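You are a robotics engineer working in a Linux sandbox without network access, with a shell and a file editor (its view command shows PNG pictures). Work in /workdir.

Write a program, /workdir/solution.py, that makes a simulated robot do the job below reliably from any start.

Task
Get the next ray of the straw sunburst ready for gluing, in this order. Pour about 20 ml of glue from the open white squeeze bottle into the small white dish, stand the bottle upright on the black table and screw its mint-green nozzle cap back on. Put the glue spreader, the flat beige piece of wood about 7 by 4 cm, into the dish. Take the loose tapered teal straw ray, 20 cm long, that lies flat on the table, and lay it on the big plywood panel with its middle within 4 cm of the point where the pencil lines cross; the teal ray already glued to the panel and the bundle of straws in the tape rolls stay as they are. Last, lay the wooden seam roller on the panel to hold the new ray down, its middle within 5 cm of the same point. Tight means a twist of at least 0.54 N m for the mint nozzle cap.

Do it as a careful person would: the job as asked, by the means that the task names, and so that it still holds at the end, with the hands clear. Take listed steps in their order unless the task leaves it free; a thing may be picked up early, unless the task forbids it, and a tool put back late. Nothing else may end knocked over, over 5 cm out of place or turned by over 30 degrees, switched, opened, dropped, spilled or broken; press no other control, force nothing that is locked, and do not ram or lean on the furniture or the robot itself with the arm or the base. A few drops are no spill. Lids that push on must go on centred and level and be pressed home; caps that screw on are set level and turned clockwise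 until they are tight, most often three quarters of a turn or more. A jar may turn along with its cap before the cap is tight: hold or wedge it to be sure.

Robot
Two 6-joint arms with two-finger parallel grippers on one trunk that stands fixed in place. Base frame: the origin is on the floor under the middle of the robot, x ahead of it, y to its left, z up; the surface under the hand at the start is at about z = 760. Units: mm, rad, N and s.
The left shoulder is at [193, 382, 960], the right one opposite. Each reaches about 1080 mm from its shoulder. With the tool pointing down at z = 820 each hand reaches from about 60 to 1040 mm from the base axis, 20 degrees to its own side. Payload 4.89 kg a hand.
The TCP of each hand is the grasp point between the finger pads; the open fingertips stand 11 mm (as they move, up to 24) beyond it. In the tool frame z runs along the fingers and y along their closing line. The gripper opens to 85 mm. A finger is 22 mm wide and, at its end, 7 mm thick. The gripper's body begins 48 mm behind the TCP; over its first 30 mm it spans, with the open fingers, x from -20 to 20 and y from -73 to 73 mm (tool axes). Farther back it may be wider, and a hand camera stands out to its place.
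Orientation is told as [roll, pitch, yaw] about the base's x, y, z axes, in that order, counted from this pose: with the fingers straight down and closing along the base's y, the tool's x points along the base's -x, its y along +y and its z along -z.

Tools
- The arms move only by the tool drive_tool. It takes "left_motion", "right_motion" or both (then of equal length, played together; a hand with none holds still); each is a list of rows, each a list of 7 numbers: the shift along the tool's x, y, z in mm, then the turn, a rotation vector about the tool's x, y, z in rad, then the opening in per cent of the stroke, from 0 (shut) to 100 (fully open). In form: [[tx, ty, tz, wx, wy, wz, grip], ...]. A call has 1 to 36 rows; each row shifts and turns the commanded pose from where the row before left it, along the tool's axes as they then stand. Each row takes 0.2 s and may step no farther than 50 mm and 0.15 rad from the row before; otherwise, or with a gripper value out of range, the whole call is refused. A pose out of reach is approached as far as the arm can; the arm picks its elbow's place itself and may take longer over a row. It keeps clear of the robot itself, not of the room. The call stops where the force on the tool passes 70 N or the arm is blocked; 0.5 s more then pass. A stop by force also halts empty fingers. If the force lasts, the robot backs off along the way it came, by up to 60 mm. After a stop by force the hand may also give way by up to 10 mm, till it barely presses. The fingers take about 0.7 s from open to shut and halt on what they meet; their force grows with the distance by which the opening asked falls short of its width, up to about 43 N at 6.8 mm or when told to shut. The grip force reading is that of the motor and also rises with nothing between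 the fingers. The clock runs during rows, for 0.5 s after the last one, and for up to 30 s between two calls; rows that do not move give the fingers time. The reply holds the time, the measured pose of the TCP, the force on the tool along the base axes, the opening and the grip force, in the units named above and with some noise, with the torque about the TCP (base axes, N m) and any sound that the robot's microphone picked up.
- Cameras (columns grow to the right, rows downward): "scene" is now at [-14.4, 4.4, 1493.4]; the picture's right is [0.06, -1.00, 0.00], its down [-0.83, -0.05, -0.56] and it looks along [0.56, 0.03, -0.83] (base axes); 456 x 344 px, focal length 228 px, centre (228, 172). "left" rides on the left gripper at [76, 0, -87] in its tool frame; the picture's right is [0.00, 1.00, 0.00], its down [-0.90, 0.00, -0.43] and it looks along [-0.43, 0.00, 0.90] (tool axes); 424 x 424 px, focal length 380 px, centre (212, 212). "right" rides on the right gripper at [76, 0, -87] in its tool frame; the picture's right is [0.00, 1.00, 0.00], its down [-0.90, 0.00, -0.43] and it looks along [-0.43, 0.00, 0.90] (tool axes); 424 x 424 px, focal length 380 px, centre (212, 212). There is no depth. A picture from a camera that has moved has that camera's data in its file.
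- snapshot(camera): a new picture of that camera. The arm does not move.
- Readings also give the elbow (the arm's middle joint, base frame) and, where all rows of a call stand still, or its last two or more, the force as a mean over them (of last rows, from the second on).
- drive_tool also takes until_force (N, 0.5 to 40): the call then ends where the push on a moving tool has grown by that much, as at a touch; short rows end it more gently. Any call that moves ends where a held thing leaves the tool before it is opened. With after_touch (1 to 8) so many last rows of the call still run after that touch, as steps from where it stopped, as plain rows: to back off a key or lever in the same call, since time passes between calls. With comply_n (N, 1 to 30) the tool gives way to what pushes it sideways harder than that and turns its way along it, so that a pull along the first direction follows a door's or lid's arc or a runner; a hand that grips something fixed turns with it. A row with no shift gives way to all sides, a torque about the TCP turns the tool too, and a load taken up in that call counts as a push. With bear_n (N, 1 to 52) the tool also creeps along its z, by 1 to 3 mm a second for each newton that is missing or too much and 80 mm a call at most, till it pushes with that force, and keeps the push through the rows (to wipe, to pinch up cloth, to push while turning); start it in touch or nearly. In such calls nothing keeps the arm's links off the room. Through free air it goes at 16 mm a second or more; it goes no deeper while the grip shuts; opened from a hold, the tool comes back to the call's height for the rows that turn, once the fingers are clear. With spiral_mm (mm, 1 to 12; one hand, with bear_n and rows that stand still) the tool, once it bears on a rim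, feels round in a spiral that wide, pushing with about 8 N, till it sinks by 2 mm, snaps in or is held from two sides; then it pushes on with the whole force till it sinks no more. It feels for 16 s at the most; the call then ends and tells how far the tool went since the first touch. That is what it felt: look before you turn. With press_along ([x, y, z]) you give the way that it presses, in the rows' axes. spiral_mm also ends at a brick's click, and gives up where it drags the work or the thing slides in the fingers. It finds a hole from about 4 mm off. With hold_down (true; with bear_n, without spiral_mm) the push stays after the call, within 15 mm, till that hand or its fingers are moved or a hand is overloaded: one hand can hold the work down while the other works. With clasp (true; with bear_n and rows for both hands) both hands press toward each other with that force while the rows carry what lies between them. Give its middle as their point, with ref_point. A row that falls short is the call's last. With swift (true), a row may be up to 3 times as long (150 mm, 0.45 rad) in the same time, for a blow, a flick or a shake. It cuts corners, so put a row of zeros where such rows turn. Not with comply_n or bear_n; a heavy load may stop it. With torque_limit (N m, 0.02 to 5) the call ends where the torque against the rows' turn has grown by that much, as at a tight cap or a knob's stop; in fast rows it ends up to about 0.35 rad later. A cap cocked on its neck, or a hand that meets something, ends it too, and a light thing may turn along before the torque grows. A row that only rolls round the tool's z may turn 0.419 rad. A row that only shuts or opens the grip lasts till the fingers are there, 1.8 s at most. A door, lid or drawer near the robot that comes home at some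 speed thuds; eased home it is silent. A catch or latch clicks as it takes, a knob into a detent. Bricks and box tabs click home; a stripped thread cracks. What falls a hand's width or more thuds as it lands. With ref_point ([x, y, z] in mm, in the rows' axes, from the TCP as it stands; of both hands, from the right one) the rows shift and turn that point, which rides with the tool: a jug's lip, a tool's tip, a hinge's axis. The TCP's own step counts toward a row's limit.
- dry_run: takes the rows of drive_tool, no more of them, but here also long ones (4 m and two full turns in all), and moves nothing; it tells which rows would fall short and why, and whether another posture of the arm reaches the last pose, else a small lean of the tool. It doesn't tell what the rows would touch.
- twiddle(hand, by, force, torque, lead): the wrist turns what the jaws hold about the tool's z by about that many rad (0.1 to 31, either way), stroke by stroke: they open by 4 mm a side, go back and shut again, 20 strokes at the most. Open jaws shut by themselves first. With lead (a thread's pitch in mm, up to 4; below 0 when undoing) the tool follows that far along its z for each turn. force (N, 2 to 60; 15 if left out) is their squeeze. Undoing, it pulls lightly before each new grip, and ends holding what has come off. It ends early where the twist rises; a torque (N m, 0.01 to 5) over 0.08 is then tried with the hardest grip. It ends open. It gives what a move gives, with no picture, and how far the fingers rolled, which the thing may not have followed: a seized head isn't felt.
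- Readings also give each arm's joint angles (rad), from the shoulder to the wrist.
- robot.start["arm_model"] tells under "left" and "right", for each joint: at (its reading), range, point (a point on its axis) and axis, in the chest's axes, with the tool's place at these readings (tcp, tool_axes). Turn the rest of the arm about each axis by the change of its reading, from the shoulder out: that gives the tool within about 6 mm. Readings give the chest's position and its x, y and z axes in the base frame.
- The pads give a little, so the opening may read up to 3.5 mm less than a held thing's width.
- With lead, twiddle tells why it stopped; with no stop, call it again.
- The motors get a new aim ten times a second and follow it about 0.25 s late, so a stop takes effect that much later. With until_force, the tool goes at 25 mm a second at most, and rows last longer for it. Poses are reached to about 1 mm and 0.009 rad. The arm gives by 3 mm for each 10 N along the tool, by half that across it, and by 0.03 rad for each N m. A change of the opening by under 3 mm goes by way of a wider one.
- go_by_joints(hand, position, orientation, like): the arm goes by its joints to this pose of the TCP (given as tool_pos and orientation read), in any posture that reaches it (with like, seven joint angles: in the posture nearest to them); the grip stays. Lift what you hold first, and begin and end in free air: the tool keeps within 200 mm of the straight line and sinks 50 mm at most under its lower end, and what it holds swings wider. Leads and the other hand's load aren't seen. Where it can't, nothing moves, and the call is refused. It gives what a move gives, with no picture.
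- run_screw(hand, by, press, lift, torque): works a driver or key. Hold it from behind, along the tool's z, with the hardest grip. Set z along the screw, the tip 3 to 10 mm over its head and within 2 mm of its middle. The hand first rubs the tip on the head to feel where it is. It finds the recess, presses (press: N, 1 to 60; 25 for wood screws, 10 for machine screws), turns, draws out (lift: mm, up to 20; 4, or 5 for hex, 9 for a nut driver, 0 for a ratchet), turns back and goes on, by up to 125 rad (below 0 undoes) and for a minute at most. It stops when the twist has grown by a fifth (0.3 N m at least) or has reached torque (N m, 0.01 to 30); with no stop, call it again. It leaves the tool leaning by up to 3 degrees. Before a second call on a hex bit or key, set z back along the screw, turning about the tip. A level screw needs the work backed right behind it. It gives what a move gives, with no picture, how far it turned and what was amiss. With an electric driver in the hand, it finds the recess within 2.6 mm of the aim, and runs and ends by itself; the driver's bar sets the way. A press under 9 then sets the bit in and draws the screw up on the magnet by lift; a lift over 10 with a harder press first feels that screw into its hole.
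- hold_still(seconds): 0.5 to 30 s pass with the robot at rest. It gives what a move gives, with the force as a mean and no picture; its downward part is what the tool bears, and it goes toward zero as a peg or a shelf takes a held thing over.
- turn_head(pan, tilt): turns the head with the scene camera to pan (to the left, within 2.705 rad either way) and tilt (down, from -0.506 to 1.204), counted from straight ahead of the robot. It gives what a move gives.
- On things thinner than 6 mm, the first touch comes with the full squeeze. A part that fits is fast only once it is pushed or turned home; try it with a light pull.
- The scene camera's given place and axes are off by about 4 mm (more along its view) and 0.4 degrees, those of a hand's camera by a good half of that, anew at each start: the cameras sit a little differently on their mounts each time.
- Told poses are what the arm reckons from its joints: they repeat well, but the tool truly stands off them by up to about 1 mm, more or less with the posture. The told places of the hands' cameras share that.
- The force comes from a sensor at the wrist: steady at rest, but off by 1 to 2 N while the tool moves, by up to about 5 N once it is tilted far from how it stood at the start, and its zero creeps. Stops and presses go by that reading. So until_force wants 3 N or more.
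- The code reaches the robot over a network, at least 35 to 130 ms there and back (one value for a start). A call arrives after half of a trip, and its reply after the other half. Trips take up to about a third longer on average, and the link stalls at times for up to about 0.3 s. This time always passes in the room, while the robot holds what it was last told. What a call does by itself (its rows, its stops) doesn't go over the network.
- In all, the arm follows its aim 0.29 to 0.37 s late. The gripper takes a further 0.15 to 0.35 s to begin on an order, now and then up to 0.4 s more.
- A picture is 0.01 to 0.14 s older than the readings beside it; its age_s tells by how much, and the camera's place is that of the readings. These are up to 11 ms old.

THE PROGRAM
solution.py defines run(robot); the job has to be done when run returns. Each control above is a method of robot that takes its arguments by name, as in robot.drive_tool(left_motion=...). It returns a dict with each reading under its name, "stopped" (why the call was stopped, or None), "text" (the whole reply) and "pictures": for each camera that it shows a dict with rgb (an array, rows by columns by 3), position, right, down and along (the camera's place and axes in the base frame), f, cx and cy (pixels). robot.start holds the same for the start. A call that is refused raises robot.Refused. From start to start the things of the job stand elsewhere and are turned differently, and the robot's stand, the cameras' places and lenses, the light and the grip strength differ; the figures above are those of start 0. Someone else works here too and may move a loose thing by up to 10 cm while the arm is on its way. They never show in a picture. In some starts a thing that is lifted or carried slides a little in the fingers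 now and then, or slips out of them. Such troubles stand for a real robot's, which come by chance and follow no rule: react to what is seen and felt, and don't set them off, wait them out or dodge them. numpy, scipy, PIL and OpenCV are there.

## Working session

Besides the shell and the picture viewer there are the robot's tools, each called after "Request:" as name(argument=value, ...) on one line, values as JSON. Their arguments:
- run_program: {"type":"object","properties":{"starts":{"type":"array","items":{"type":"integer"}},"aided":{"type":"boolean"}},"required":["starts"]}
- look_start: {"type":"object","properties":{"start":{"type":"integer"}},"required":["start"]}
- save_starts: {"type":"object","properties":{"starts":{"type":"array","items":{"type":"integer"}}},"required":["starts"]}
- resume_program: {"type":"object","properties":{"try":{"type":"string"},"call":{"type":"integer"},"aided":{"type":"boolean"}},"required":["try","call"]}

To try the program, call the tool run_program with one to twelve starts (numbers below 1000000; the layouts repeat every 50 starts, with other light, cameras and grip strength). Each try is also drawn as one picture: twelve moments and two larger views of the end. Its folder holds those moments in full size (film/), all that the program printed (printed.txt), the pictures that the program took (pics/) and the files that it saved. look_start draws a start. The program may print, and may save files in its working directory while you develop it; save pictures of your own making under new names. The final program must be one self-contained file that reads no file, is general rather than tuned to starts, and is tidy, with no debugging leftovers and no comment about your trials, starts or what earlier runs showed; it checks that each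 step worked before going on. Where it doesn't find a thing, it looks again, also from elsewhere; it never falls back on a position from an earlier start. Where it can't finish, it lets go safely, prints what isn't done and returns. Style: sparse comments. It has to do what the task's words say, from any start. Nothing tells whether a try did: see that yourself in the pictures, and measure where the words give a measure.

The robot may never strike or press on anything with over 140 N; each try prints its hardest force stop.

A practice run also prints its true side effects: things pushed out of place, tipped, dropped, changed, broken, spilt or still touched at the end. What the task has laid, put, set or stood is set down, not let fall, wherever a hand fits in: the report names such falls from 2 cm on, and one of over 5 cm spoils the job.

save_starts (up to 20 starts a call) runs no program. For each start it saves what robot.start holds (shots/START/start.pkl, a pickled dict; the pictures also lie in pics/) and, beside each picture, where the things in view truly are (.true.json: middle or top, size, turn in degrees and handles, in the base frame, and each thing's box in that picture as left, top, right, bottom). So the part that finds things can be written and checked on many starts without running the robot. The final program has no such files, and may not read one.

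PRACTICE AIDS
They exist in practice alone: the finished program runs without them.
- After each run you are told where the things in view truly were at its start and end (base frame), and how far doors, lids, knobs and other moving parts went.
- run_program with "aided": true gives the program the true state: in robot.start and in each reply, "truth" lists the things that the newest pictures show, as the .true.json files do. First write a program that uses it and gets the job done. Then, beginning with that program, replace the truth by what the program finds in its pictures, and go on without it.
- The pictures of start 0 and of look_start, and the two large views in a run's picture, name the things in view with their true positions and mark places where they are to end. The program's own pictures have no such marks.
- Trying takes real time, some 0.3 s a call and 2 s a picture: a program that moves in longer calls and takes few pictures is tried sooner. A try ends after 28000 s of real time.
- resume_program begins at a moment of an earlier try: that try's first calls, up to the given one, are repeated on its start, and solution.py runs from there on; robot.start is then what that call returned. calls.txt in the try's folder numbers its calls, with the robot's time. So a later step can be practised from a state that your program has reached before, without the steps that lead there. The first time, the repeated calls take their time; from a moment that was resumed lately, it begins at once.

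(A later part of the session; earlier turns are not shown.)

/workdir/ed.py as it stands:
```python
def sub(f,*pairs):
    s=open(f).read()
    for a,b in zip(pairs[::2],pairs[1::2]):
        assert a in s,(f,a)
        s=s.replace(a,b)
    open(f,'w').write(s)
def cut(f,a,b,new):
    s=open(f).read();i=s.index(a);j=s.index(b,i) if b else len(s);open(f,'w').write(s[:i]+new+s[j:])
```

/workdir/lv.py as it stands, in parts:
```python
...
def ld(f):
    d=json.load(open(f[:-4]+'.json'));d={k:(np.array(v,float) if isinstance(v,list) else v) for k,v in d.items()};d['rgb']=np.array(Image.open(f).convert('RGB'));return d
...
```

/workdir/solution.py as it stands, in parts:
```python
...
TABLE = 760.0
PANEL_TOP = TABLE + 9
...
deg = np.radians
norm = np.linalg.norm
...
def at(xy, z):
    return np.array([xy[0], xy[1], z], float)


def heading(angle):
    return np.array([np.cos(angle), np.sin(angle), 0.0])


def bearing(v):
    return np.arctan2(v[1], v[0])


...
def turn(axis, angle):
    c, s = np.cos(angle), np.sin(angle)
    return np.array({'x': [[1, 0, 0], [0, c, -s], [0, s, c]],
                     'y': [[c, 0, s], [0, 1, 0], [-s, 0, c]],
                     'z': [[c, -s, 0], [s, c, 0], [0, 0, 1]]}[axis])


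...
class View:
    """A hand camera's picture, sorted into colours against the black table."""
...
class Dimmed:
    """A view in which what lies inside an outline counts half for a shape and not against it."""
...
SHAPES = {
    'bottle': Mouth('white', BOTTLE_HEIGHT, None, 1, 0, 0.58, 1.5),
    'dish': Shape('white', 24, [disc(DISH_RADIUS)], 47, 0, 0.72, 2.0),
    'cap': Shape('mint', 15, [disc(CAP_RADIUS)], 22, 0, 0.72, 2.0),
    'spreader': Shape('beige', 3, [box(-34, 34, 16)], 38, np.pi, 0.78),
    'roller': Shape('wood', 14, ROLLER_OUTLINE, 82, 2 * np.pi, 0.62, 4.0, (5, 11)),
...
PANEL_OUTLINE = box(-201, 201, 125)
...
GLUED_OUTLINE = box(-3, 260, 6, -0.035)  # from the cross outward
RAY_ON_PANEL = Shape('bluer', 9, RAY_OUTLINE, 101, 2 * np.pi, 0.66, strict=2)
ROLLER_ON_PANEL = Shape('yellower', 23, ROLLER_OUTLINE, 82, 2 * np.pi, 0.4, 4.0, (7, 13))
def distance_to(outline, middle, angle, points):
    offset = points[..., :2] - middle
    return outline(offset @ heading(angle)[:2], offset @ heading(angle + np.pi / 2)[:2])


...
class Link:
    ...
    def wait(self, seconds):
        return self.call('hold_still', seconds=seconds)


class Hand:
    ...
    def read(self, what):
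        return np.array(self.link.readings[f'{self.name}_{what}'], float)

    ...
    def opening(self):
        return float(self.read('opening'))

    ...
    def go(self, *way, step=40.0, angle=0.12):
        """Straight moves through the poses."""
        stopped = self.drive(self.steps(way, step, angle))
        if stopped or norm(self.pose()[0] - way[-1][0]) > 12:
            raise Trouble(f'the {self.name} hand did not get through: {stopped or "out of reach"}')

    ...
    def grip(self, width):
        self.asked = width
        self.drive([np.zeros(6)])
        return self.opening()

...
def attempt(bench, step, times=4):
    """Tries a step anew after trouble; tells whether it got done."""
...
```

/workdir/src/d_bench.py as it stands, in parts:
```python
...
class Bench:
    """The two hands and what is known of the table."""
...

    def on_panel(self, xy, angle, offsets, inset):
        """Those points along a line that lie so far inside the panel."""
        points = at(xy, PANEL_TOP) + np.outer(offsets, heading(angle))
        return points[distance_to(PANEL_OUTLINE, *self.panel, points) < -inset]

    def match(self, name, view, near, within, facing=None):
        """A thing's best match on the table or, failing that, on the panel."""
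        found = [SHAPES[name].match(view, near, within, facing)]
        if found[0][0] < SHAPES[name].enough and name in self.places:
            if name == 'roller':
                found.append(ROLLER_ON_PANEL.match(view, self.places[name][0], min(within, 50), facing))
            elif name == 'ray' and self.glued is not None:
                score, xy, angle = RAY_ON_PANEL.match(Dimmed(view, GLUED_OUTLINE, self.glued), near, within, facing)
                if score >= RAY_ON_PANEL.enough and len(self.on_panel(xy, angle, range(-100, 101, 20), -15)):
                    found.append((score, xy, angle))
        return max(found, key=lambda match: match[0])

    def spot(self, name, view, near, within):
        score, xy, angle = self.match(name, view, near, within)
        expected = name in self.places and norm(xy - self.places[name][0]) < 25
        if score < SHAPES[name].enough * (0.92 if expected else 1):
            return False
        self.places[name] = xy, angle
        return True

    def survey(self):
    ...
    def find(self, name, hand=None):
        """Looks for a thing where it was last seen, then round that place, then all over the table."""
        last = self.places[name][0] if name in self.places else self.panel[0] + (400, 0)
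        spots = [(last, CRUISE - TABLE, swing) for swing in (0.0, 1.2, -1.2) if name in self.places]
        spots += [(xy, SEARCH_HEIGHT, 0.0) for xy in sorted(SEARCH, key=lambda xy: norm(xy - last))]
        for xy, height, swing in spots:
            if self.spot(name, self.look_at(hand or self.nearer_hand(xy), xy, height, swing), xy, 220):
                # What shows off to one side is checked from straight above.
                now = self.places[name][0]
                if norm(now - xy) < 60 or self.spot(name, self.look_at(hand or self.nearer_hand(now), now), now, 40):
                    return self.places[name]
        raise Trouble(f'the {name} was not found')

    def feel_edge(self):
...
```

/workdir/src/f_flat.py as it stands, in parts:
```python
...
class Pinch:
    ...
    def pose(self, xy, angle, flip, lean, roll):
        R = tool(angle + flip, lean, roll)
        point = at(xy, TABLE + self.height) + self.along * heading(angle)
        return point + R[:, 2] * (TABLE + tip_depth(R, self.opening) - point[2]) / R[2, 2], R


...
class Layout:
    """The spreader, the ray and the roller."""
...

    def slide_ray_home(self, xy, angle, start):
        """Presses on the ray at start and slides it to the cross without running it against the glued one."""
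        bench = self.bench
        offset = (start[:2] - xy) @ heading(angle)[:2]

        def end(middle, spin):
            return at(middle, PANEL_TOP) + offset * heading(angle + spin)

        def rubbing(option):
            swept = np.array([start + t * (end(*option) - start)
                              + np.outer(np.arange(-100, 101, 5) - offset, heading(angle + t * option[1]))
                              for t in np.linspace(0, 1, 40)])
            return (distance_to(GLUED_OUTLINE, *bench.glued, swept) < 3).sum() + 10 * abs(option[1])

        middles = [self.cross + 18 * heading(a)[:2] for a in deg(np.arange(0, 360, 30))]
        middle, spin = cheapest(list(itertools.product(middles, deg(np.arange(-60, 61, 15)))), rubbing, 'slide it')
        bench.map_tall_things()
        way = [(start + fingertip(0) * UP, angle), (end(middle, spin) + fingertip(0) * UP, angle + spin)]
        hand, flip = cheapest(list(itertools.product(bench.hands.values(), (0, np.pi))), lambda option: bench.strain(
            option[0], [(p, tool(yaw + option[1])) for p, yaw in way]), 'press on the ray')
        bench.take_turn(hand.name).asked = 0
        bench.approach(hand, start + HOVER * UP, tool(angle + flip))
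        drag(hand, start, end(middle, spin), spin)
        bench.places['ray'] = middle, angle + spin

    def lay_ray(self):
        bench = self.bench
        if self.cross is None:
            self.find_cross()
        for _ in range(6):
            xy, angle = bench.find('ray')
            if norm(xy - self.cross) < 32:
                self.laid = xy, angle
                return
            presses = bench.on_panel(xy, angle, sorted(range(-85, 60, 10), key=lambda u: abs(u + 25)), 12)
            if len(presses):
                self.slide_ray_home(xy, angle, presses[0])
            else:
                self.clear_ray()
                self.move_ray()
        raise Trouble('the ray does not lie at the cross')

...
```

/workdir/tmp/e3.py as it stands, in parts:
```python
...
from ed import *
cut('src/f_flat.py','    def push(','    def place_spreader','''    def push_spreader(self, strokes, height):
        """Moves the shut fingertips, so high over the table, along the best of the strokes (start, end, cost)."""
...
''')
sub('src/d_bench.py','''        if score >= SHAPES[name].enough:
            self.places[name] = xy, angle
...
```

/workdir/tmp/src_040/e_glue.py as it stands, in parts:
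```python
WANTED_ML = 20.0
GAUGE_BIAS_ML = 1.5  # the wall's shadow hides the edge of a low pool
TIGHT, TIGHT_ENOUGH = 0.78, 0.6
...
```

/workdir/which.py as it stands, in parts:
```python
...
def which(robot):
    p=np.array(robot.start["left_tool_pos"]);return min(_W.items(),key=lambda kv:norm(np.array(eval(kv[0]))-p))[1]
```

View /workdir/runs/042_start348/film.png

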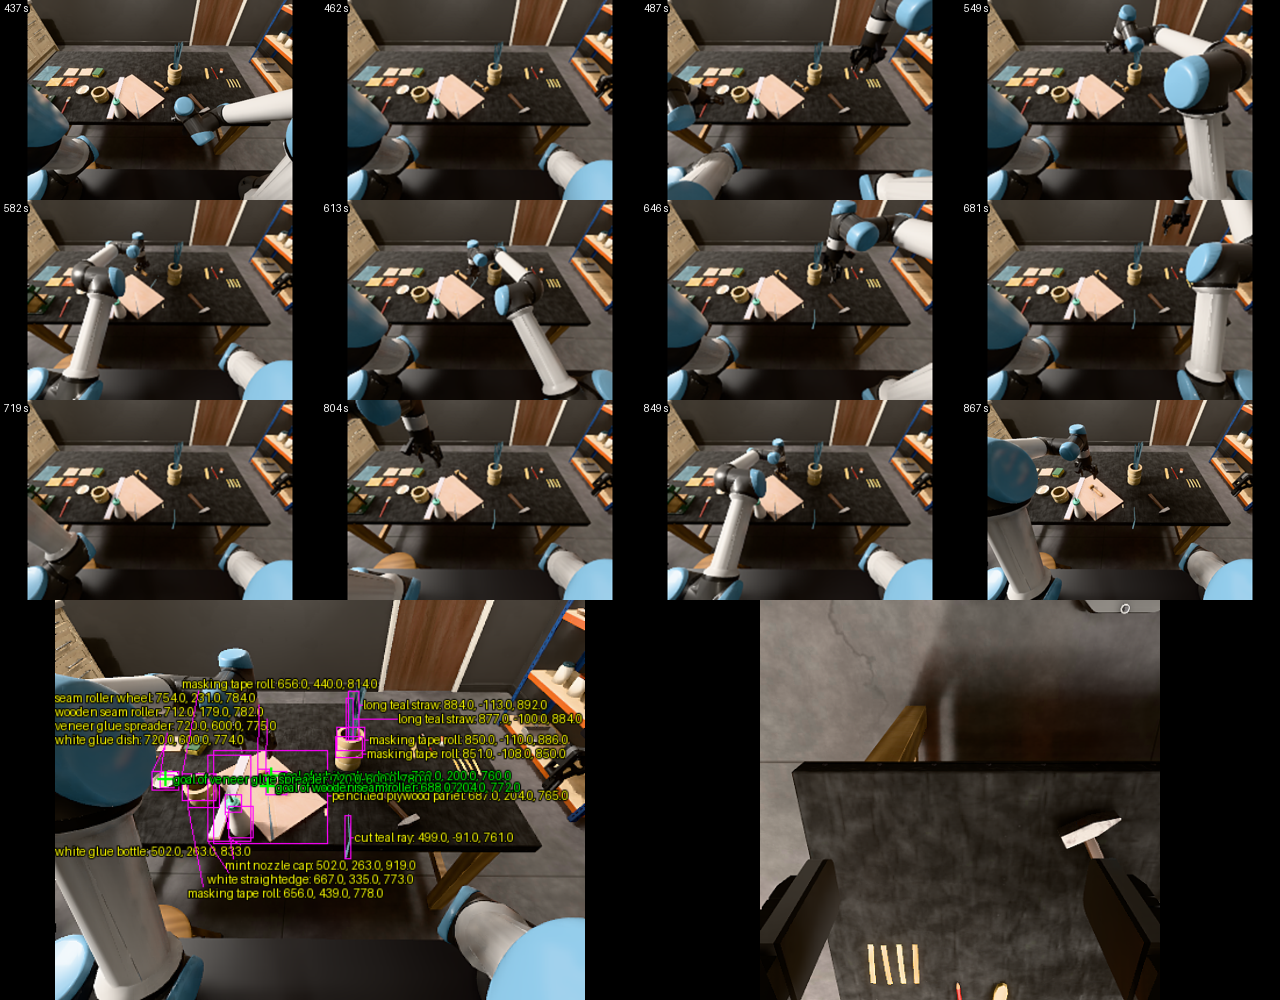

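```bash
cd /workdir; python3 - <<'E'
from ed import *
cut('src/d_bench.py','    def on_panel(self','    def match(self, name','''    def over_panel(self, xy, angle, offsets):
        """How far points along a line lie inside the panel's outline."""
        return -distance_to(PANEL_OUTLINE, *self.panel, at(xy, TABLE) + np.outer(offsets, heading(angle)))

''')
sub('src/d_bench.py',"len(self.on_panel(xy, angle, range(-100, 101, 20), -15)):","self.over_panel(xy, angle, range(-100, 101, 20)).max() > -15:",
'''        for xy, height, swing in spots:
''','''        known = dict(self.places)
        for xy, height, swing in spots:
''',
'''                    return self.places[name]
        raise''','''                    return self.places[name]
                self.places = dict(known)
        raise''')
sub('src/f_flat.py','''    def slide_ray_home(self, xy, angle, start):
        """Presses on the ray at start and slides it to the cross without running it against the glued one."""
        bench = self.bench
        offset = (start[:2] - xy) @ heading(angle)[:2]
''','''    def slide_ray_home(self, xy, angle, offset):
        """Presses on the ray so far from its middle and slides it to the cross, clear of the glued one."""
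        bench, start = self.bench, at(xy, PANEL_TOP) + offset * heading(angle)
''','''            presses = bench.on_panel(xy, angle, sorted(range(-85, 60, 10), key=lambda u: abs(u + 25)), 12)
            if len(presses):
                self.slide_ray_home(xy, angle, presses[0])
''','''            offsets = np.arange(-95, 55, 5)
            inside = bench.over_panel(xy, angle, offsets)
            if inside.max() > 0:
                self.slide_ray_home(xy, angle, offsets[np.argmax(20 * np.minimum(inside, 15) - abs(offsets + 25))])
''')
E
cat > t11.py <<'E'


_PLANS={0:(0.5,0,0),1:(0.72,0,0),2:(0.9,(-35,10),10),3:(1,(120,15),-84)}
_fol=Layout.following
def _f2(self,hand,name):
    self.bench.now=name;return _fol(self,hand,name)
Layout.following=_f2
_carry=Bench.carry
def _c2(self,hand,p1,R1,load,but=()):
    if getattr(self,'now',None)=='ray' and self.plan:
        (t,d,a),self.plan=self.plan,None;p0,R0=hand.pose()
        hand.go((p0+t*(p1-p0)+at(d or (0,0),0),turn('z',deg(a)+(t-1)*bearing((R1@R0.T)[:,0]))@R1),step=25)
        hand.grip(8);hand.width=8;hand.link.wait(1);hand.width=0;hand.grip(0)
        print('done: dropped',self.link.T['ray']['own_corners'],hand.opening())
    return _carry(self,hand,p1,R1,load,but)
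Bench.carry=_c2
def _run(robot):
    b=Bench(robot);l=Layout(b);b.plan=_PLANS[which(robot)%4]
    b.survey();b.edge=b.link.T and b.panel[0][0]-249
    for s in (l.lay_ray,l.lay_roller):
        ok=attempt(b,s,2)
        print('done' if ok else 'NOT done',s.__name__,b.link.T['ray']['own_corners'],b.link.readings['time'])
        if not ok: break
E
./mk.sh; awk 'length>120' solution.py; ./mk.sh dev.py which.py t11.py
```

```text
(no output)
```

Request:
run_program(starts=[0,1,3,6], aided=true)

```text
start 0: the program ran to its end; ended at 229 s after 84 calls; force stops 0; side effects: none; picture: runs/043_start0/film.png
truly, at the start (base frame, mm): white glue bottle middle [491.0, 637.0, 833.0], turned 23.0 degrees; white glue dish middle [720.0, 650.0, 774.0], turned 90.0 degrees; black work table top [760.0, 250.0, 760.0], turned 90.0 degrees; veneer glue spreader middle [835.0, 563.0, 762.0], turned 73.0 degrees; cut teal ray middle [600.0, -80.0, 760.0], its own corners [[700.0, -84.0, 760.0], [500.0, -71.0, 760.0], [500.0, -80.0, 760.0], [700.0, -85.0, 760.0]], 100% lying open; pencilled plywood panel middle [699.0, 249.0, 765.0], turned 135.0 degrees; wooden seam roller middle [780.0, 59.0, 773.0], turned 135.0 degrees; veneer slip middle [584.0, 34.0, 760.0], turned 92.0 degrees; press platen middle [585.0, 985.0, 858.0], slid to 0.0 (shut 0.0, open 58.0); seam roller wheel middle [738.0, 8.0, 775.0], turned to -1.4 degrees (shut 0.0, open 360.0); small hammer middle [604.0, -205.0, 771.0], turned 28.0 degrees
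truly, at the end (base frame, mm): white glue bottle middle [491.0, 637.0, 833.0], turned 23.0 degrees; white glue dish middle [720.0, 650.0, 774.0], turned 90.0 degrees; black work table top [760.0, 250.0, 760.0], turned 90.0 degrees; veneer glue spreader middle [835.0, 563.0, 762.0], turned 73.0 degrees; cut teal ray middle [715.0, 247.0, 769.0], its own corners [[800.0, 299.0, 769.0], [627.0, 200.0, 769.0], [632.0, 192.0, 769.0], [801.0, 298.0, 769.0]], 100% lying open; pencilled plywood panel middle [699.0, 249.0, 765.0], turned 135.0 degrees; wooden seam roller middle [708.0, 235.0, 783.0], turned -60.0 degrees; seam roller wheel middle [762.0, 274.0, 784.0], turned to -1.2 degrees (shut 0.0, open 360.0); white straightedge middle [672.0, 380.0, 773.0], turned 90.0 degrees; masking tape roll middle [656.0, 490.0, 814.0], turned -70.0 degrees; masking tape roll middle [656.0, 489.0, 778.0], turned 160.0 degrees; mint nozzle cap middle [510.0, 470.0, 786.0], turned 90.0 degrees; masking tape roll middle [850.0, -60.0, 886.0], turned 70.0 degrees; long teal straw middle [877.0, -50.0, 884.0], its own corners [[823.0, -42.0, 760.0], [944.0, -67.0, 1001.0], [944.0, -59.0, 1001.0], [823.0, -34.0, 761.0]], 82% lying open; masking tape roll middle [851.0, -58.0, 850.0], turned -30.0 degrees; long teal straw middle [884.0, -63.0, 892.0], its own corners [[814.0, -51.0, 760.0], [972.0, -87.0, 1011.0], [974.0, -79.0, 1011.0], [816.0, -43.0, 760.0]], 93% lying open
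truly, parts that move: press platen slides from 0 (shut) to 58 (open) mm: 0 at the start, 0 to 0 on the way, 0 at the end; seam roller wheel turns from 0 (shut) to 360 (open) degrees: -1.4 at the start, -2 to -1.2 on the way, -1.2 at the end; press hand wheel turns from 0 (shut) to 2088 (open) degrees: 0 at the start, 0 to 0 on the way, 0 at the end
done: dropped [[700.0, 149.0, 769.0], [531.0, 41.0, 766.0], [536.0, 34.0, 766.0], [700.0, 148.0, 769.0]] 0.0
Trouble: the ray slipped out.
done lay_ray [[801.0, 299.0, 769.0], [627.0, 199.0, 769.0], [632.0, 192.0, 769.0], [801.0, 298.0, 769.0]] 189.5
done lay_roller [[800.0, 299.0, 769.0], [627.0, 200.0, 769.0], [632.0, 192.0, 769.0], [801.0, 298.0, 769.0]] 228.4

start 1: the program ran to its end; ended at 353 s after 125 calls; force stops 0; side effects: none; picture: runs/043_start1/film.png
truly, at the start (base frame, mm): white glue bottle middle [518.0, 602.0, 833.0], turned -37.0 degrees; white glue dish middle [720.0, 650.0, 774.0], turned 90.0 degrees; black work table top [760.0, 250.0, 760.0], turned 90.0 degrees; veneer glue spreader middle [834.0, 580.0, 762.0], turned -140.0 degrees; cut teal ray middle [600.0, -80.0, 760.0], its own corners [[700.0, -84.0, 760.0], [500.0, -71.0, 760.0], [500.0, -80.0, 760.0], [700.0, -85.0, 760.0]], 100% lying open; pencilled plywood panel middle [699.0, 249.0, 765.0], turned 135.0 degrees; wooden seam roller middle [780.0, 59.0, 773.0], turned 135.0 degrees; veneer slip middle [584.0, 34.0, 760.0], turned 92.0 degrees; seam roller wheel middle [738.0, 8.0, 775.0], turned to -1.4 degrees (shut 0.0, open 360.0); masking tape roll middle [850.0, -60.0, 886.0], turned 70.0 degrees; masking tape roll middle [851.0, -58.0, 850.0], turned -30.0 degrees; mint nozzle cap middle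 [510.0, 470.0, 786.0], turned 90.0 degrees; long teal straw middle [875.0, -82.0, 889.0], its own corners [[814.0, -70.0, 761.0], [949.0, -109.0, 1008.0], [952.0, -101.0, 1008.0], [817.0, -62.0, 760.0]], 91% lying open; long teal straw middle [884.0, -63.0, 892.0], its own corners [[814.0, -51.0, 760.0], [972.0, -87.0, 1011.0], [974.0, -79.0, 1011.0], [816.0, -43.0, 760.0]], 93% lying open; long teal straw middle [891.0, -75.0, 896.0], its own corners [[813.0, -60.0, 760.0], [997.0, -107.0, 1009.0], [1000.0, -99.0, 1009.0], [815.0, -52.0, 760.0]], 100% lying open; masking tape roll middle [849.0, -62.0, 814.0], turned -130.0 degrees
truly, at the end (base frame, mm): white glue bottle middle [518.0, 602.0, 833.0], turned -37.0 degrees; white glue dish middle [720.0, 650.0, 774.0], turned 90.0 degrees; black work table top [760.0, 250.0, 760.0], turned 90.0 degrees; veneer glue spreader middle [834.0, 580.0, 762.0], turned -140.0 degrees; pencilled plywood panel middle [699.0, 249.0, 765.0], turned 135.0 degrees; wooden seam roller middle [901.0, 201.0, 773.0], turned -44.0 degrees; mint nozzle cap middle [510.0, 470.0, 786.0], turned 90.0 degrees; masking tape roll middle [656.0, 490.0, 814.0], turned -70.0 degrees; red glue brush middle [570.0, 725.0, 764.0], turned 6.0 degrees
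truly, parts that move: seam roller wheel turns from 0 (shut) to 360 (open) degrees: -1.4 at the start, -2.5 to -1.4 on the way, -2.5 at the end; press hand wheel turns from 0 (shut) to 2088 (open) degrees: 0 at the start, 0 to 0 on the way, 0 at the end; press platen slides from 0 (shut) to 58 (open) mm: 0 at the start, 0 to 0 on the way, 0 at the end
done: dropped [[910.0, 19.0, 760.0], [717.0, 57.0, 794.0], [716.0, 49.0, 796.0], [910.0, 18.0, 760.0]] 0.0
Trouble: the ray slipped out.
Trouble: the ray was not found.
NOT done lay_ray [[803.0, 139.0, 761.0], [935.0, 287.0, 769.0], [937.0, 286.0, 760.0], [803.0, 139.0, 760.0]] 352.6

start 3: the program ran to its end; ended at 194 s after 77 calls; force stops 0; side effects: wooden seam roller was let fall 4 cm into its place; picture: runs/043_start3/film.png
truly, at the start (base frame, mm): white glue bottle middle [486.0, 466.0, 833.0], turned 22.0 degrees; white glue dish middle [757.0, 577.0, 774.0], turned 76.0 degrees; black work table top [760.0, 150.0, 760.0], turned 90.0 degrees; veneer glue spreader middle [796.0, 457.0, 762.0], turned 150.0 degrees; cut teal ray middle [600.0, -180.0, 760.0], its own corners [[700.0, -184.0, 760.0], [500.0, -171.0, 760.0], [500.0, -180.0, 760.0], [700.0, -185.0, 760.0]], 100% lying open; pencilled plywood panel middle [699.0, 149.0, 765.0], turned 135.0 degrees; wooden seam roller middle [780.0, -41.0, 773.0], turned 135.0 degrees; mint nozzle cap middle [510.0, 370.0, 786.0], turned 90.0 degrees; veneer slip middle [584.0, -66.0, 760.0], turned 92.0 degrees; masking tape roll middle [656.0, 390.0, 814.0], turned -70.0 degrees; red glue brush middle [570.0, 625.0, 764.0], turned 6.0 degrees; straw sliver middle [654.0, 389.0, 787.0], its own corners [[674.0, 356.0, 760.0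], [632.0, 418.0, 817.0], [635.0, 420.0, 817.0], [677.0, 358.0, 760.0]], 100% lying open; masking tape roll middle [656.0, 389.0, 778.0], turned 160.0 degrees; seam roller wheel middle [738.0, -92.0, 775.0], turned to -1.4 degrees (shut 0.0, open 360.0); straw sliver middle [675.0, 396.0, 761.0], its own corners [[687.0, 374.0, 760.0], [669.0, 420.0, 760.0], [664.0, 418.0, 760.0], [681.0, 372.0, 760.0]], 100% lying open; white straightedge middle [672.0, 280.0, 773.0], turned 90.0 degrees
truly, at the end (base frame, mm): white glue bottle middle [486.0, 466.0, 833.0], turned 22.0 degrees; white glue dish middle [757.0, 577.0, 774.0], turned 76.0 degrees; black work table top [760.0, 150.0, 760.0], turned 90.0 degrees; veneer glue spreader middle [796.0, 457.0, 762.0], turned 150.0 degrees; cut teal ray middle [839.0, 46.0, 765.0], its own corners [[928.0, 1.0, 760.0], [749.0, 86.0, 779.0], [753.0, 94.0, 780.0], [928.0, 2.0, 760.0]], 100% lying open; pencilled plywood panel middle [699.0, 149.0, 765.0], turned 135.0 degrees; wooden seam roller middle [838.0, 9.0, 773.0], turned -167.0 degrees; red glue brush middle [570.0, 625.0, 764.0], turned 6.0 degrees; small hammer middle [604.0, -305.0, 771.0], turned 28.0 degrees; press platen middle [585.0, 885.0, 858.0], slid to 0.0 (shut 0.0, open 58.0); mint nozzle cap middle [510.0, 370.0, 786.0], turned 90.0 degrees
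truly, parts that move: seam roller wheel turns from 0 (shut) to 360 (open) degrees: -1.4 at the start, -89.6 to -1.4 on the way, -89.6 at the end; press platen slides from 0 (shut) to 58 (open) mm: 0 at the start, 0 to 0 on the way, 0 at the end; press hand wheel turns from 0 (shut) to 2088 (open) degrees: 0 at the start, 0 to 0 on the way, 0 at the end
done: dropped [[925.0, 3.0, 760.0], [747.0, 92.0, 772.0], [751.0, 100.0, 772.0], [926.0, 4.0, 760.0]] 0.0
Trouble: the ray slipped out.
   [72] STOP stopped in row 19 (left hand): the held thing left the tool; the commanded pose is now the measured one
Trouble: the left hand did not get through: stopped in row 19 (left hand): the held thing left the tool; the commanded pose is now the measured one.
NOT done lay_ray [[928.0, 1.0, 760.0], [749.0, 86.0, 779.0], [753.0, 94.0, 780.0], [928.0, 2.0, 760.0]] 193.9

start 6: the program ran to its end; ended at 267 s after 100 calls; force stops 0; side effects: none; picture: runs/043_start6/film.png
truly, at the start (base frame, mm): white glue bottle middle [500.0, 644.0, 833.0], turned 24.0 degrees; white glue dish middle [667.0, 639.0, 774.0], turned 1.0 degrees; black work table top [760.0, 250.0, 760.0], turned 90.0 degrees; veneer glue spreader middle [819.0, 582.0, 762.0], turned -164.0 degrees; cut teal ray middle [600.0, -80.0, 760.0], its own corners [[700.0, -84.0, 760.0], [500.0, -71.0, 760.0], [500.0, -80.0, 760.0], [700.0, -85.0, 760.0]], 100% lying open; pencilled plywood panel middle [699.0, 249.0, 765.0], turned 135.0 degrees; wooden seam roller middle [780.0, 59.0, 773.0], turned 135.0 degrees; mint nozzle cap middle [510.0, 470.0, 786.0], turned 90.0 degrees; masking tape roll middle [656.0, 490.0, 814.0], turned -70.0 degrees; straw sliver middle [654.0,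 489.0, 787.0], its own corners [[674.0, 456.0, 760.0], [632.0, 518.0, 817.0], [635.0, 520.0, 817.0], [677.0, 458.0, 760.0]], 100% lying open; masking tape roll middle [656.0, 489.0, 778.0], turned 160.0 degrees; straw sliver middle [675.0, 496.0, 761.0], its own corners [[687.0, 474.0, 760.0], [669.0, 520.0, 760.0], [664.0, 518.0, 760.0], [681.0, 472.0, 760.0]], 100% lying open; white straightedge middle [672.0, 380.0, 773.0], turned 90.0 degrees; veneer slip middle [584.0, 34.0, 760.0], turned 92.0 degrees; red glue brush middle [570.0, 725.0, 764.0], turned 6.0 degrees; seam roller wheel middle [738.0, 8.0, 775.0], turned to -1.4 degrees (shut 0.0, open 360.0)
truly, at the end (base frame, mm): white glue bottle middle [500.0, 644.0, 833.0], turned 24.0 degrees; white glue dish middle [667.0, 639.0, 774.0], turned 1.0 degrees; black work table top [760.0, 250.0, 760.0], turned 90.0 degrees; veneer glue spreader middle [819.0, 582.0, 762.0], turned -164.0 degrees; cut teal ray middle [659.0, 231.0, 771.0], its own corners [[692.0, 317.0, 775.0], [660.0, 142.0, 769.0], [669.0, 145.0, 769.0], [693.0, 316.0, 775.0]], 100% lying open; pencilled plywood panel middle [699.0, 249.0, 765.0], turned 135.0 degrees; wooden seam roller middle [780.0, 59.0, 773.0], turned 135.0 degrees; mint nozzle cap middle [510.0, 470.0, 786.0], turned 90.0 degrees; masking tape roll middle [656.0, 490.0, 814.0], turned -70.0 degrees; red glue brush middle [570.0, 725.0, 764.0], turned 6.0 degrees
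truly, parts that move: seam roller wheel turns from 0 (shut) to 360 (open) degrees: -1.4 at the start, -1.4 to -1.4 on the way, -1.4 at the end; press platen slides from 0 (shut) to 58 (open) mm: 0 at the start, 0 to 0 on the way, 0 at the end; press hand wheel turns from 0 (shut) to 2088 (open) degrees: 0 at the start, 0 to 0 on the way, 0 at the end
done: dropped [[698.0, 313.0, 770.0], [582.0, 150.0, 769.0], [590.0, 145.0, 769.0], [699.0, 313.0, 770.0]] 0.0
Trouble: the ray slipped out.
Trouble: the ray was not found.
NOT done lay_ray [[692.0, 317.0, 775.0], [660.0, 142.0, 769.0], [669.0, 145.0, 769.0], [693.0, 316.0, 775.0]] 267.1
```

```bash
cd /workdir; for s in 6 3 1; do echo == $s; sed -n '/done: dropped/,$p' runs/043_start$s/log.txt | cut -c1-150 | head -34; done; for s in 6 3 1; do ls runs/043_start$s/pics/*.png | sed 's/.*\///' | tr '\n' ' '; echo; done
```

```text
== 6
done: dropped [[698.0, 313.0, 770.0], [582.0, 150.0, 769.0], [590.0, 145.0, 769.0], [699.0, 313.0, 770.0]] 0.0
   plan carry it (-0.0945 0 0) cost 0
Trouble: the ray slipped out.
  [46 t130] left.grip [85.0] -> 85.1 [ 381.9  600.4 1140.6] 85.1
  [47 t131] right.grip [16.0] -> 16.0 [644.6 178.7 835. ] 16.0
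   match ray 0.00 [920.5  144.02] 259
   match 0.83 [639.5  232.02] 56
   match ray -1.24 [591.5  274.02] 308
   match 0.81 [640.5  233.02] 55
   plan slide it ([713.71 261.2 ] 1.05) cost 161
   plan press on the ray (left 0) cost 0
  [57 t156] left.feel [] -> True [626.3 212.4 794.6] 0.0
   [58] truth ray [659. 231. 771.] None None off [65.  7. 23.]
   match ray 0.00 [911.71  66.2 ] 174
   match 0.57 [626.71 238.2 ] 111
   match ray 0.00 [842.71 152.2 ] 50
   match 0.56 [627.71 240.2 ] 111
   match ray 0.00 [913.71 483.2 ] 180
   match 0.56 [627.71 236.2 ] 111
   match ray 0.00 [463.  63.] 318
   match 0.56 [627. 239.] 111
   match ray 0.00 [893.  14.] 171
   match 0.16 [878. 308.] 270
   match ray 0.00 [543. 538.] 233
   match 0.37 [611. 229.] 14
   match ray 0.00 [1078.  522.] 161
   match 0.24 [903. 648.] 170
   match ray 0.00 [545.  17.] 295
   match 0.48 [662. 137.] 291
   match ray 0.60 [1104.  -23.] 181
   match ray 0.14 [1099.  -41.] 208
   match 0.51 [1149.   -3.] 5
   match ray 0.00 [757. 833.] 300
   match 0.25 [571. 686.] 8
== 3
done: dropped [[925.0, 3.0, 760.0], [747.0, 92.0, 772.0], [751.0, 100.0, 772.0], [926.0, 4.0, 760.0]] 0.0
   plan carry it (1.46 0 0) cost 0
Trouble: the ray slipped out.
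  [44 t119] left.grip [85.0] -> 85.1 [ 379.3  598.7 1139.7] 85.1
  [45 t120] right.grip [16.0] -> 15.9 [647.6  81.2 834.4] 15.9
   match ray 0.70 [899.84  20.7 ] 332
   match ray 0.58 [892.84  21.7 ] 330
   match roller 0.95 [784.23 -47.35] 225
   match ray 0.52 [892.84  21.7 ] 330
   match roller 0.94 [784.23 -46.01] 226
   plan move the roller (left (0 0.209 0) 0) cost 13
   match roller 0.83 [778.9  -51.35] 226
  [68 t175] left.feel [] -> True [786.1 -43.7 784.8] 42.2
  [70 t177] left.grip [0] -> 24.1 [785.9 -44.  787.9] 24.1
   [71] truth roller [781. -41. 815.] 135.0 1 off [ 6. -3. 15.]
   plan carry it (3.12 0 0) cost 11
   [72] STOP stopped in row 19 (left hand): the held thing left the tool; the commanded pose is now the measured one
   [72] truth ray [839.  46. 765.] None None off [13. -8. 64.]
   [72] truth roller [838.   9. 773.] -167.0 1 off [14. 29. 56.]
Trouble: the left hand did not get through: stopped in row 19 (left hand): the held thing left the tool; the commanded pose is now the measured one.
  [73 t184] left.grip [16.0] -> 15.9 [852.4  38.  829.3] 15.9
  [77 t194] right.grip [85.0] -> 85.1 [ 350.5 -479.9 1140.5] 85.1
NOT done lay_ray [[928.0, 1.0, 760.0], [749.0, 86.0, 779.0], [753.0, 94.0, 780.0], [928.0, 2.0, 760.0]] 193.9
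== 1
done: dropped [[910.0, 19.0, 760.0], [717.0, 57.0, 794.0], [716.0, 49.0, 796.0], [910.0, 18.0, 760.0]] 0.0
   plan carry it (0.212 0 0) cost 0
Trouble: the ray slipped out.
  [46 t131] left.grip [85.0] -> 85.1 [ 378.9  599.4 1139. ] 85.1
  [47 t132] right.grip [16.0] -> 15.8 [646.8 174.8 835. ] 15.8
   match ray 0.51 [826.92  25.38] 355
   match ray 0.67 [809.92  45.38] 346
   match roller 0.86 [784.72  51.51] 226
   match ray 0.77 [812.92  44.38] 346
   match roller 0.86 [783.39  51.51] 225
   plan move the roller (left (0 0 0) 0) cost 1
   match roller 0.82 [780.72  51.51] 225
   [74] truth ray [822.  33. 776.] None None off [-35.  24.   7.]
  [74 t207] left.feel [] -> True [786.8  57.4 782.6] 42.2
   [76] truth ray [818.  30. 777.] None None off [-31.  27.   9.]
  [76 t210] left.grip [0] -> 25.1 [787.   57.3 786.3] 25.1
   [77] truth ray [808.  49. 800.] None None off [-22.   8.  28.]
   [77] truth roller [779.  59. 815.] 135.0 2 off [ 7. -2. 13.]
   plan carry it (3.15 0 0) cost 0
   [78] truth ray [884. 221. 801.] None None off [ 11. -19.  28.]
   [78] truth roller [902. 201. 816.] -44.0 2 off [-7.  1. 13.]
   [79] truth ray [872. 207. 773.] None None off [23. -5. 13.]
   [79] truth roller [902. 201. 773.] -44.0 3 off [-7.  1. 13.]
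  [79 t222] left.feel [] -> True [894.9 202.1 785.9] 25.1
   [80] truth ray [872. 211. 763.] None None off [23. -9. 23.]
  [80 t224] left.grip [38] -> 38.3 [894.9 202.1 785.9] 38.3
   match roller 0.94 [900.92 207.05] 45
   match ray 0.00 [1022.92  234.38] 255
   match 0.24 [941.92 -42.62] 177
   match ray 0.31 [813.92 149.38] 225
   match 0.22 [805.92 144.38] 223
   match ray 0.18 [936.92 -13.62] 188
   match 0.37 [906.92 -19.62] 189
   match ray 0.34 [1083.  -23.] 182
000_left.png 000_right.png 000_scene.png 002_right.png 004_right.png 007_left.png 010_left.png 012_left.png 015_left.png 021_left.png 026_right.png 031_left.png 035_right.png 038_right.png 045_right.png 068_left.png 070_left.png 080_left.png 083_left.png 085_left.png 088_left.png 090_left.png 092_left.png 095_left.png 099_right.png 101_right.png 103_right.png 108_left.png 110_left.png 114_right.png 116_right.png 120_left.png 122_left.png 
000_left.png 000_right.png 000_scene.png 002_right.png 004_right.png 007_left.png 010_left.png 012_left.png 015_left.png 021_left.png 026_right.png 029_right.png 031_right.png 034_right.png 042_right.png 065_left.png 069_right.png 071_right.png 074_right.png 076_right.png 078_right.png 081_right.png 085_left.png 
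000_left.png 000_right.png 000_scene.png 002_right.png 004_right.png 007_left.png 010_left.png 012_left.png 015_left.png 021_left.png 026_right.png 031_left.png 035_right.png 038_right.png 045_right.png 068_left.png 072_right.png 077_left.png 081_right.png 083_right.png 086_right.png 091_left.png 093_left.png 107_left.png 111_right.png 113_right.png 116_right.png 118_right.png 122_left.png 125_right.png 129_left.png 133_right.png 136_left.png 140_right.png 143_left.png 145_left.png 148_left.png 150_left.png 152_left.png 
```

```bash
cd /workdir; python3 - <<'E'
from PIL import Image
fs=['6/pics/070_left','6/pics/080_left','6/pics/083_left','3/pics/069_right','3/pics/071_right','3/pics/085_left','1/pics/077_left','1/pics/093_left','1/pics/107_left']
im=Image.new('RGB',(424*3,424*3))
for i,f in enumerate(fs):
    im.paste(Image.open(f'runs/043_start{f}.png'),(424*(i%3),424*(i//3)))
im.save('tmp.png')
E
```

```text
(no output)
```

View /workdir/tmp.png

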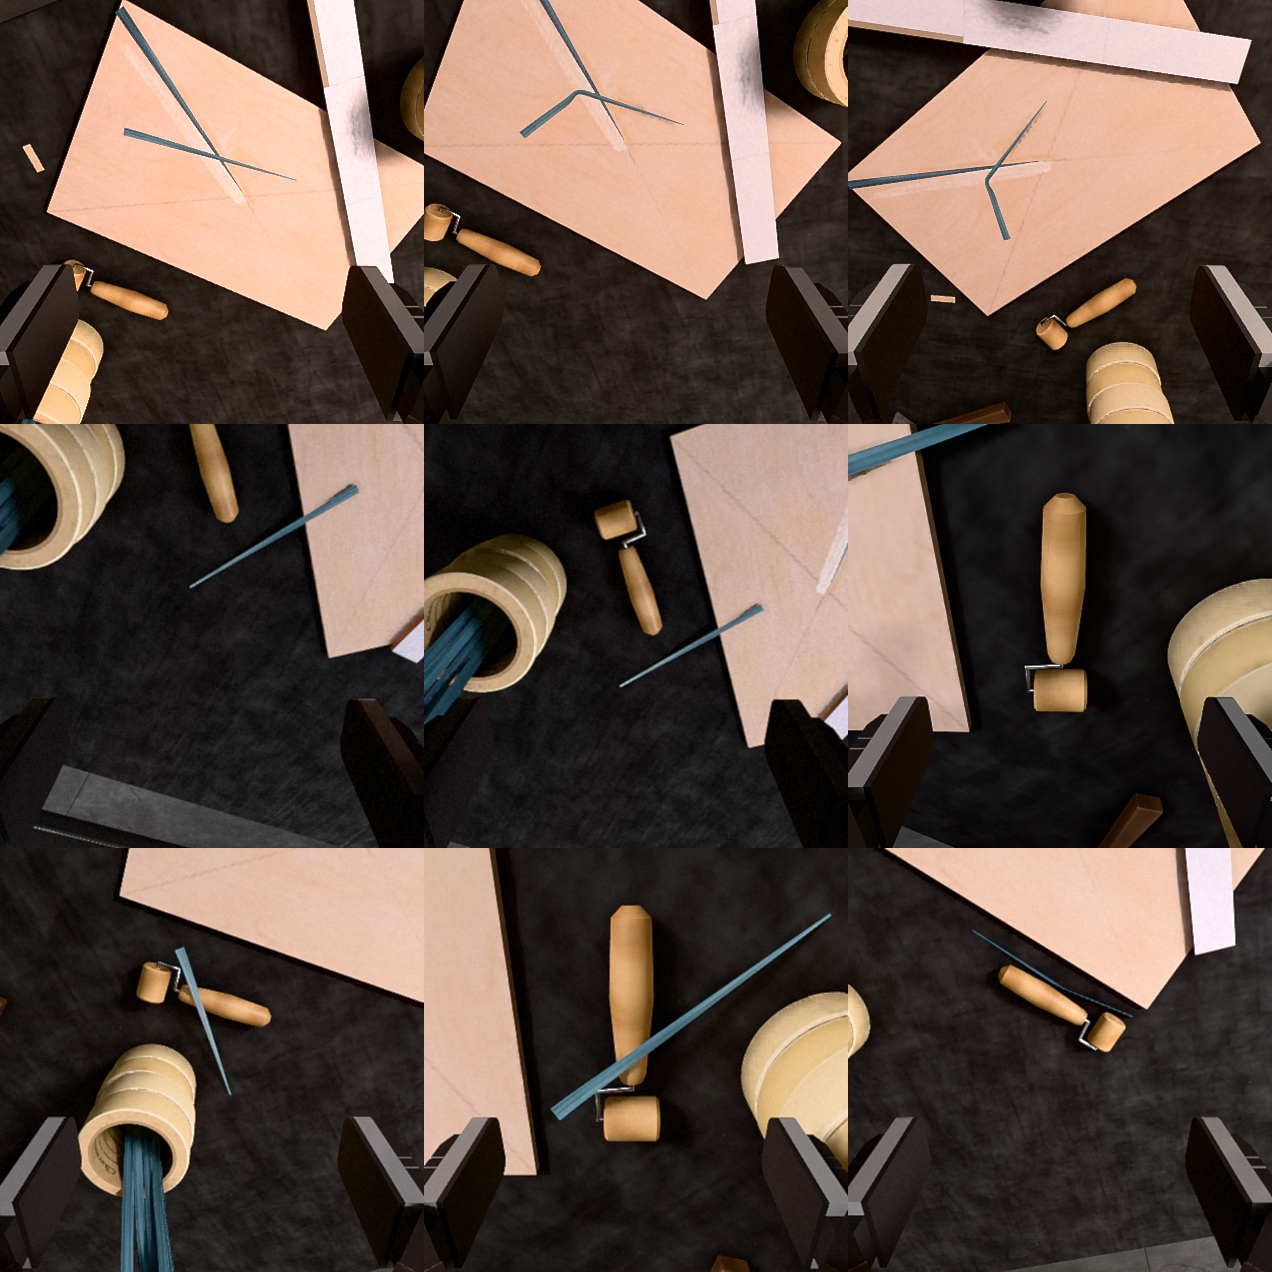

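```bash
cd /workdir; python3 - <<'E'
from ed import *
cut('src/d_bench.py','    def match(self, name','    def spot(self','''    def match(self, name, view, near, within, facing=None):
        """A thing's best match on the table or, where it may have got there, on the panel."""
        found = [SHAPES[name].match(view, near, within, facing)]
        if name == 'roller' and name in self.places and found[0][0] < SHAPES[name].enough:
            found.append(ROLLER_ON_PANEL.match(view, self.places[name][0], min(within, 50), facing))
        if name == 'ray' and self.glued is not None:
            score, xy, angle = RAY_ON_PANEL.match(Dimmed(view, GLUED_OUTLINE, self.glued), near, within, facing)
            if score >= RAY_ON_PANEL.enough and self.over_panel(xy, angle, range(-100, 101, 20)).max() > -15:
                return score, xy, angle
        return max(found, key=lambda match: match[0])

''')
sub('src/f_flat.py',"swept) < 3).sum()","swept) < 14).sum()","self.cross + 18 * heading(a)","self.cross + 23 * heading(a)","norm(xy - self.cross) < 32","norm(xy - self.cross) < 35",
"slides it to the cross, clear of the glued one.","slides it to the cross, clear of the glued one's smear.")
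E
./mk.sh; awk 'length>120' solution.py
cat > rq4.py <<'E'
from lv import *
import glob,time
b=Bench.__new__(Bench);b.places={};b.panel=(np.array([699.,149]),deg(45));b.glued=(np.array([700.,150]),deg(195))
for f,n in (('069_right',(712,140)),('071_right',(900,20)),('078_right',(890,20))):
    t=time.time();print(f,b.match('ray',View(ld(f'runs/043_start3/pics/{f}.png'),85),np.array(n,float),220),time.time()-t)
E
python3 rq4.py; grep -h "match" runs/043_start0/log.txt | head -24; timeout 400 python3 lvall.py runs/036_* runs/040_* 2>&1 | cut -c1-170
```

```text
069_right (np.float32(0.9602502), array([836.,  50.]), np.float64(5.762376237623763)) 1.6248228549957275
071_right (np.float32(0.9568513), array([837.,  50.]), np.float64(5.762376237623763)) 1.6234910488128662
078_right (np.float32(1.6144574e-16), array([1097.,   -2.]), np.float64(2.9108910891089113)) 1.6885108947753906
   match 0.90 [703.33 250.  ] 46
   match ray 0.96 [606.87 -80.36] 357
   match roller 0.92 [784.21  53.64] 226
   match ray 0.97 [605.87 -80.36] 357
   match ray 0.94 [603.87 -82.36] -3
   match ray 0.93 [514.33 -95.  ] 1
   match ray 0.00 [934.09 178.29] 223
   match 0.50 [659.09 120.29] 33
   match ray 0.00 [806.09  59.29] 246
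   match 0.56 [649.09 115.29] 34
   match ray 0.00 [921.09 432.29] 154
   match 0.41 [611.09 226.29] 15
   match ray 0.35 [504.  20.] 209
   match 0.75 [618.  94.] 33
   match ray -0.05 [592.  57.] 317
   match 0.84 [618.  93.] 33
   match ray 0.00 [939.91 179.71] 52
   match 0.83 [714.91 247.71] 31
   match roller 0.93 [784.21  53.64] 226
   match roller 0.75 [770.87  41.64] 226
   match 0.79 [710.62 237.86] 35
runs/036_start311/pics/223_left.png h 16.20 15.75 mid 16.60 ml 21.0 18.8 mid 22.9
runs/036_start315/pics/220_left.png h 11.65 16.60 mid 16.30 ml 0.6 22.9 mid 21.4
runs/036_start317/pics/236_left.png h 12.35 16.90 mid 16.87 ml 3.6 24.3 mid 24.2
runs/036_start318/pics/249_left.png h 11.40 16.00 mid 16.25 ml -0.4 20.0 mid 21.2
runs/036_start323/pics/304_left.png h 9.67 16.00 mid 15.77 ml -7.4 20.0 mid 19.0
runs/036_start330/pics/222_left.png h 11.02 16.70 mid 16.55 ml -2.0 23.4 mid 22.6
runs/036_start332/pics/233_left.png h 11.30 16.55 mid 16.60 ml -0.8 22.6 mid 22.9
runs/040_start343/pics/229_left.png h 9.97 16.40 mid 16.40 ml -6.3 21.9 mid 21.9
runs/040_start344/pics/227_left.png h 11.50 16.45 mid 16.42 ml -0.0 22.2 mid 22.0
runs/040_start345/pics/256_left.png h 10.52 16.62 mid 16.65 ml -4.0 23.0 mid 23.1
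runs/040_start348/pics/248_left.png h 13.72 16.15 mid 16.22 ml 9.6 20.7 mid 21.1
runs/040_start349/pics/251_left.png h 16.50 14.37 mid 16.42 ml 22.4 12.5 mid 22.0
runs/040_start378/pics/241_left.png h 11.77 16.20 mid 15.50 ml 1.2 21.0 mid 17.7
```

```bash
cd /workdir; python3 - <<'E'
from ed import *
sub('src/d_bench.py',"                return score, xy, angle\n        return max(","                found.append((score, xy, angle))\n        return max(")
sub('src/e_glue.py','GAUGE_BIAS_ML = 1.5','GAUGE_BIAS_ML = 0.5')
E
./mk.sh; awk 'length>120' solution.py; python3 rq4.py; python3 - <<'E'
import ast,builtins
t=ast.parse(open('/workdir/solution.py').read())
names={n.id for n in ast.walk(t) if isinstance(n,ast.Name) and isinstance(n.ctx,ast.Load)}
defined={n.id for n in ast.walk(t) if isinstance(n,ast.Name) and not isinstance(n.ctx,ast.Load)}|{n.name for n in ast.walk(t) if isinstance(n,(ast.FunctionDef,ast.ClassDef,ast.ExceptHandler))}|{n.arg for n in ast.walk(t) if isinstance(n,ast.arg)}|{(a.asname or a.name) for n in ast.walk(t) if isinstance(n,(ast.Import,ast.ImportFrom)) for a in n.names}
print('undefined',names-defined-set(dir(builtins)))
attrs={n.attr for n in ast.walk(t) if isinstance(n,ast.Attribute)}
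print('unused',[n.name for n in ast.walk(t) if isinstance(n,(ast.FunctionDef,ast.ClassDef)) and n.name not in names|attrs])
E
rm -rf tmp/src_044; cp -r src tmp/src_044; md5sum solution.py
```

```text
069_right (np.float32(0.9602502), array([836.,  50.]), np.float64(5.762376237623763)) 1.7570734024047852
071_right (np.float32(0.9568513), array([837.,  50.]), np.float64(5.762376237623763)) 1.6462836265563965
078_right (np.float32(1.6144574e-16), array([1097.,   -2.]), np.float64(2.9108910891089113)) 1.7249524593353271
undefined set()
unused ['run', '__init__', '__init__', '__init__', '__init__', '__init__', '__init__', '__init__', '__init__', '__init__', '__init__', '__init__']
ba604dcc5487a8f67f3db4c68b0909da  solution.py
```

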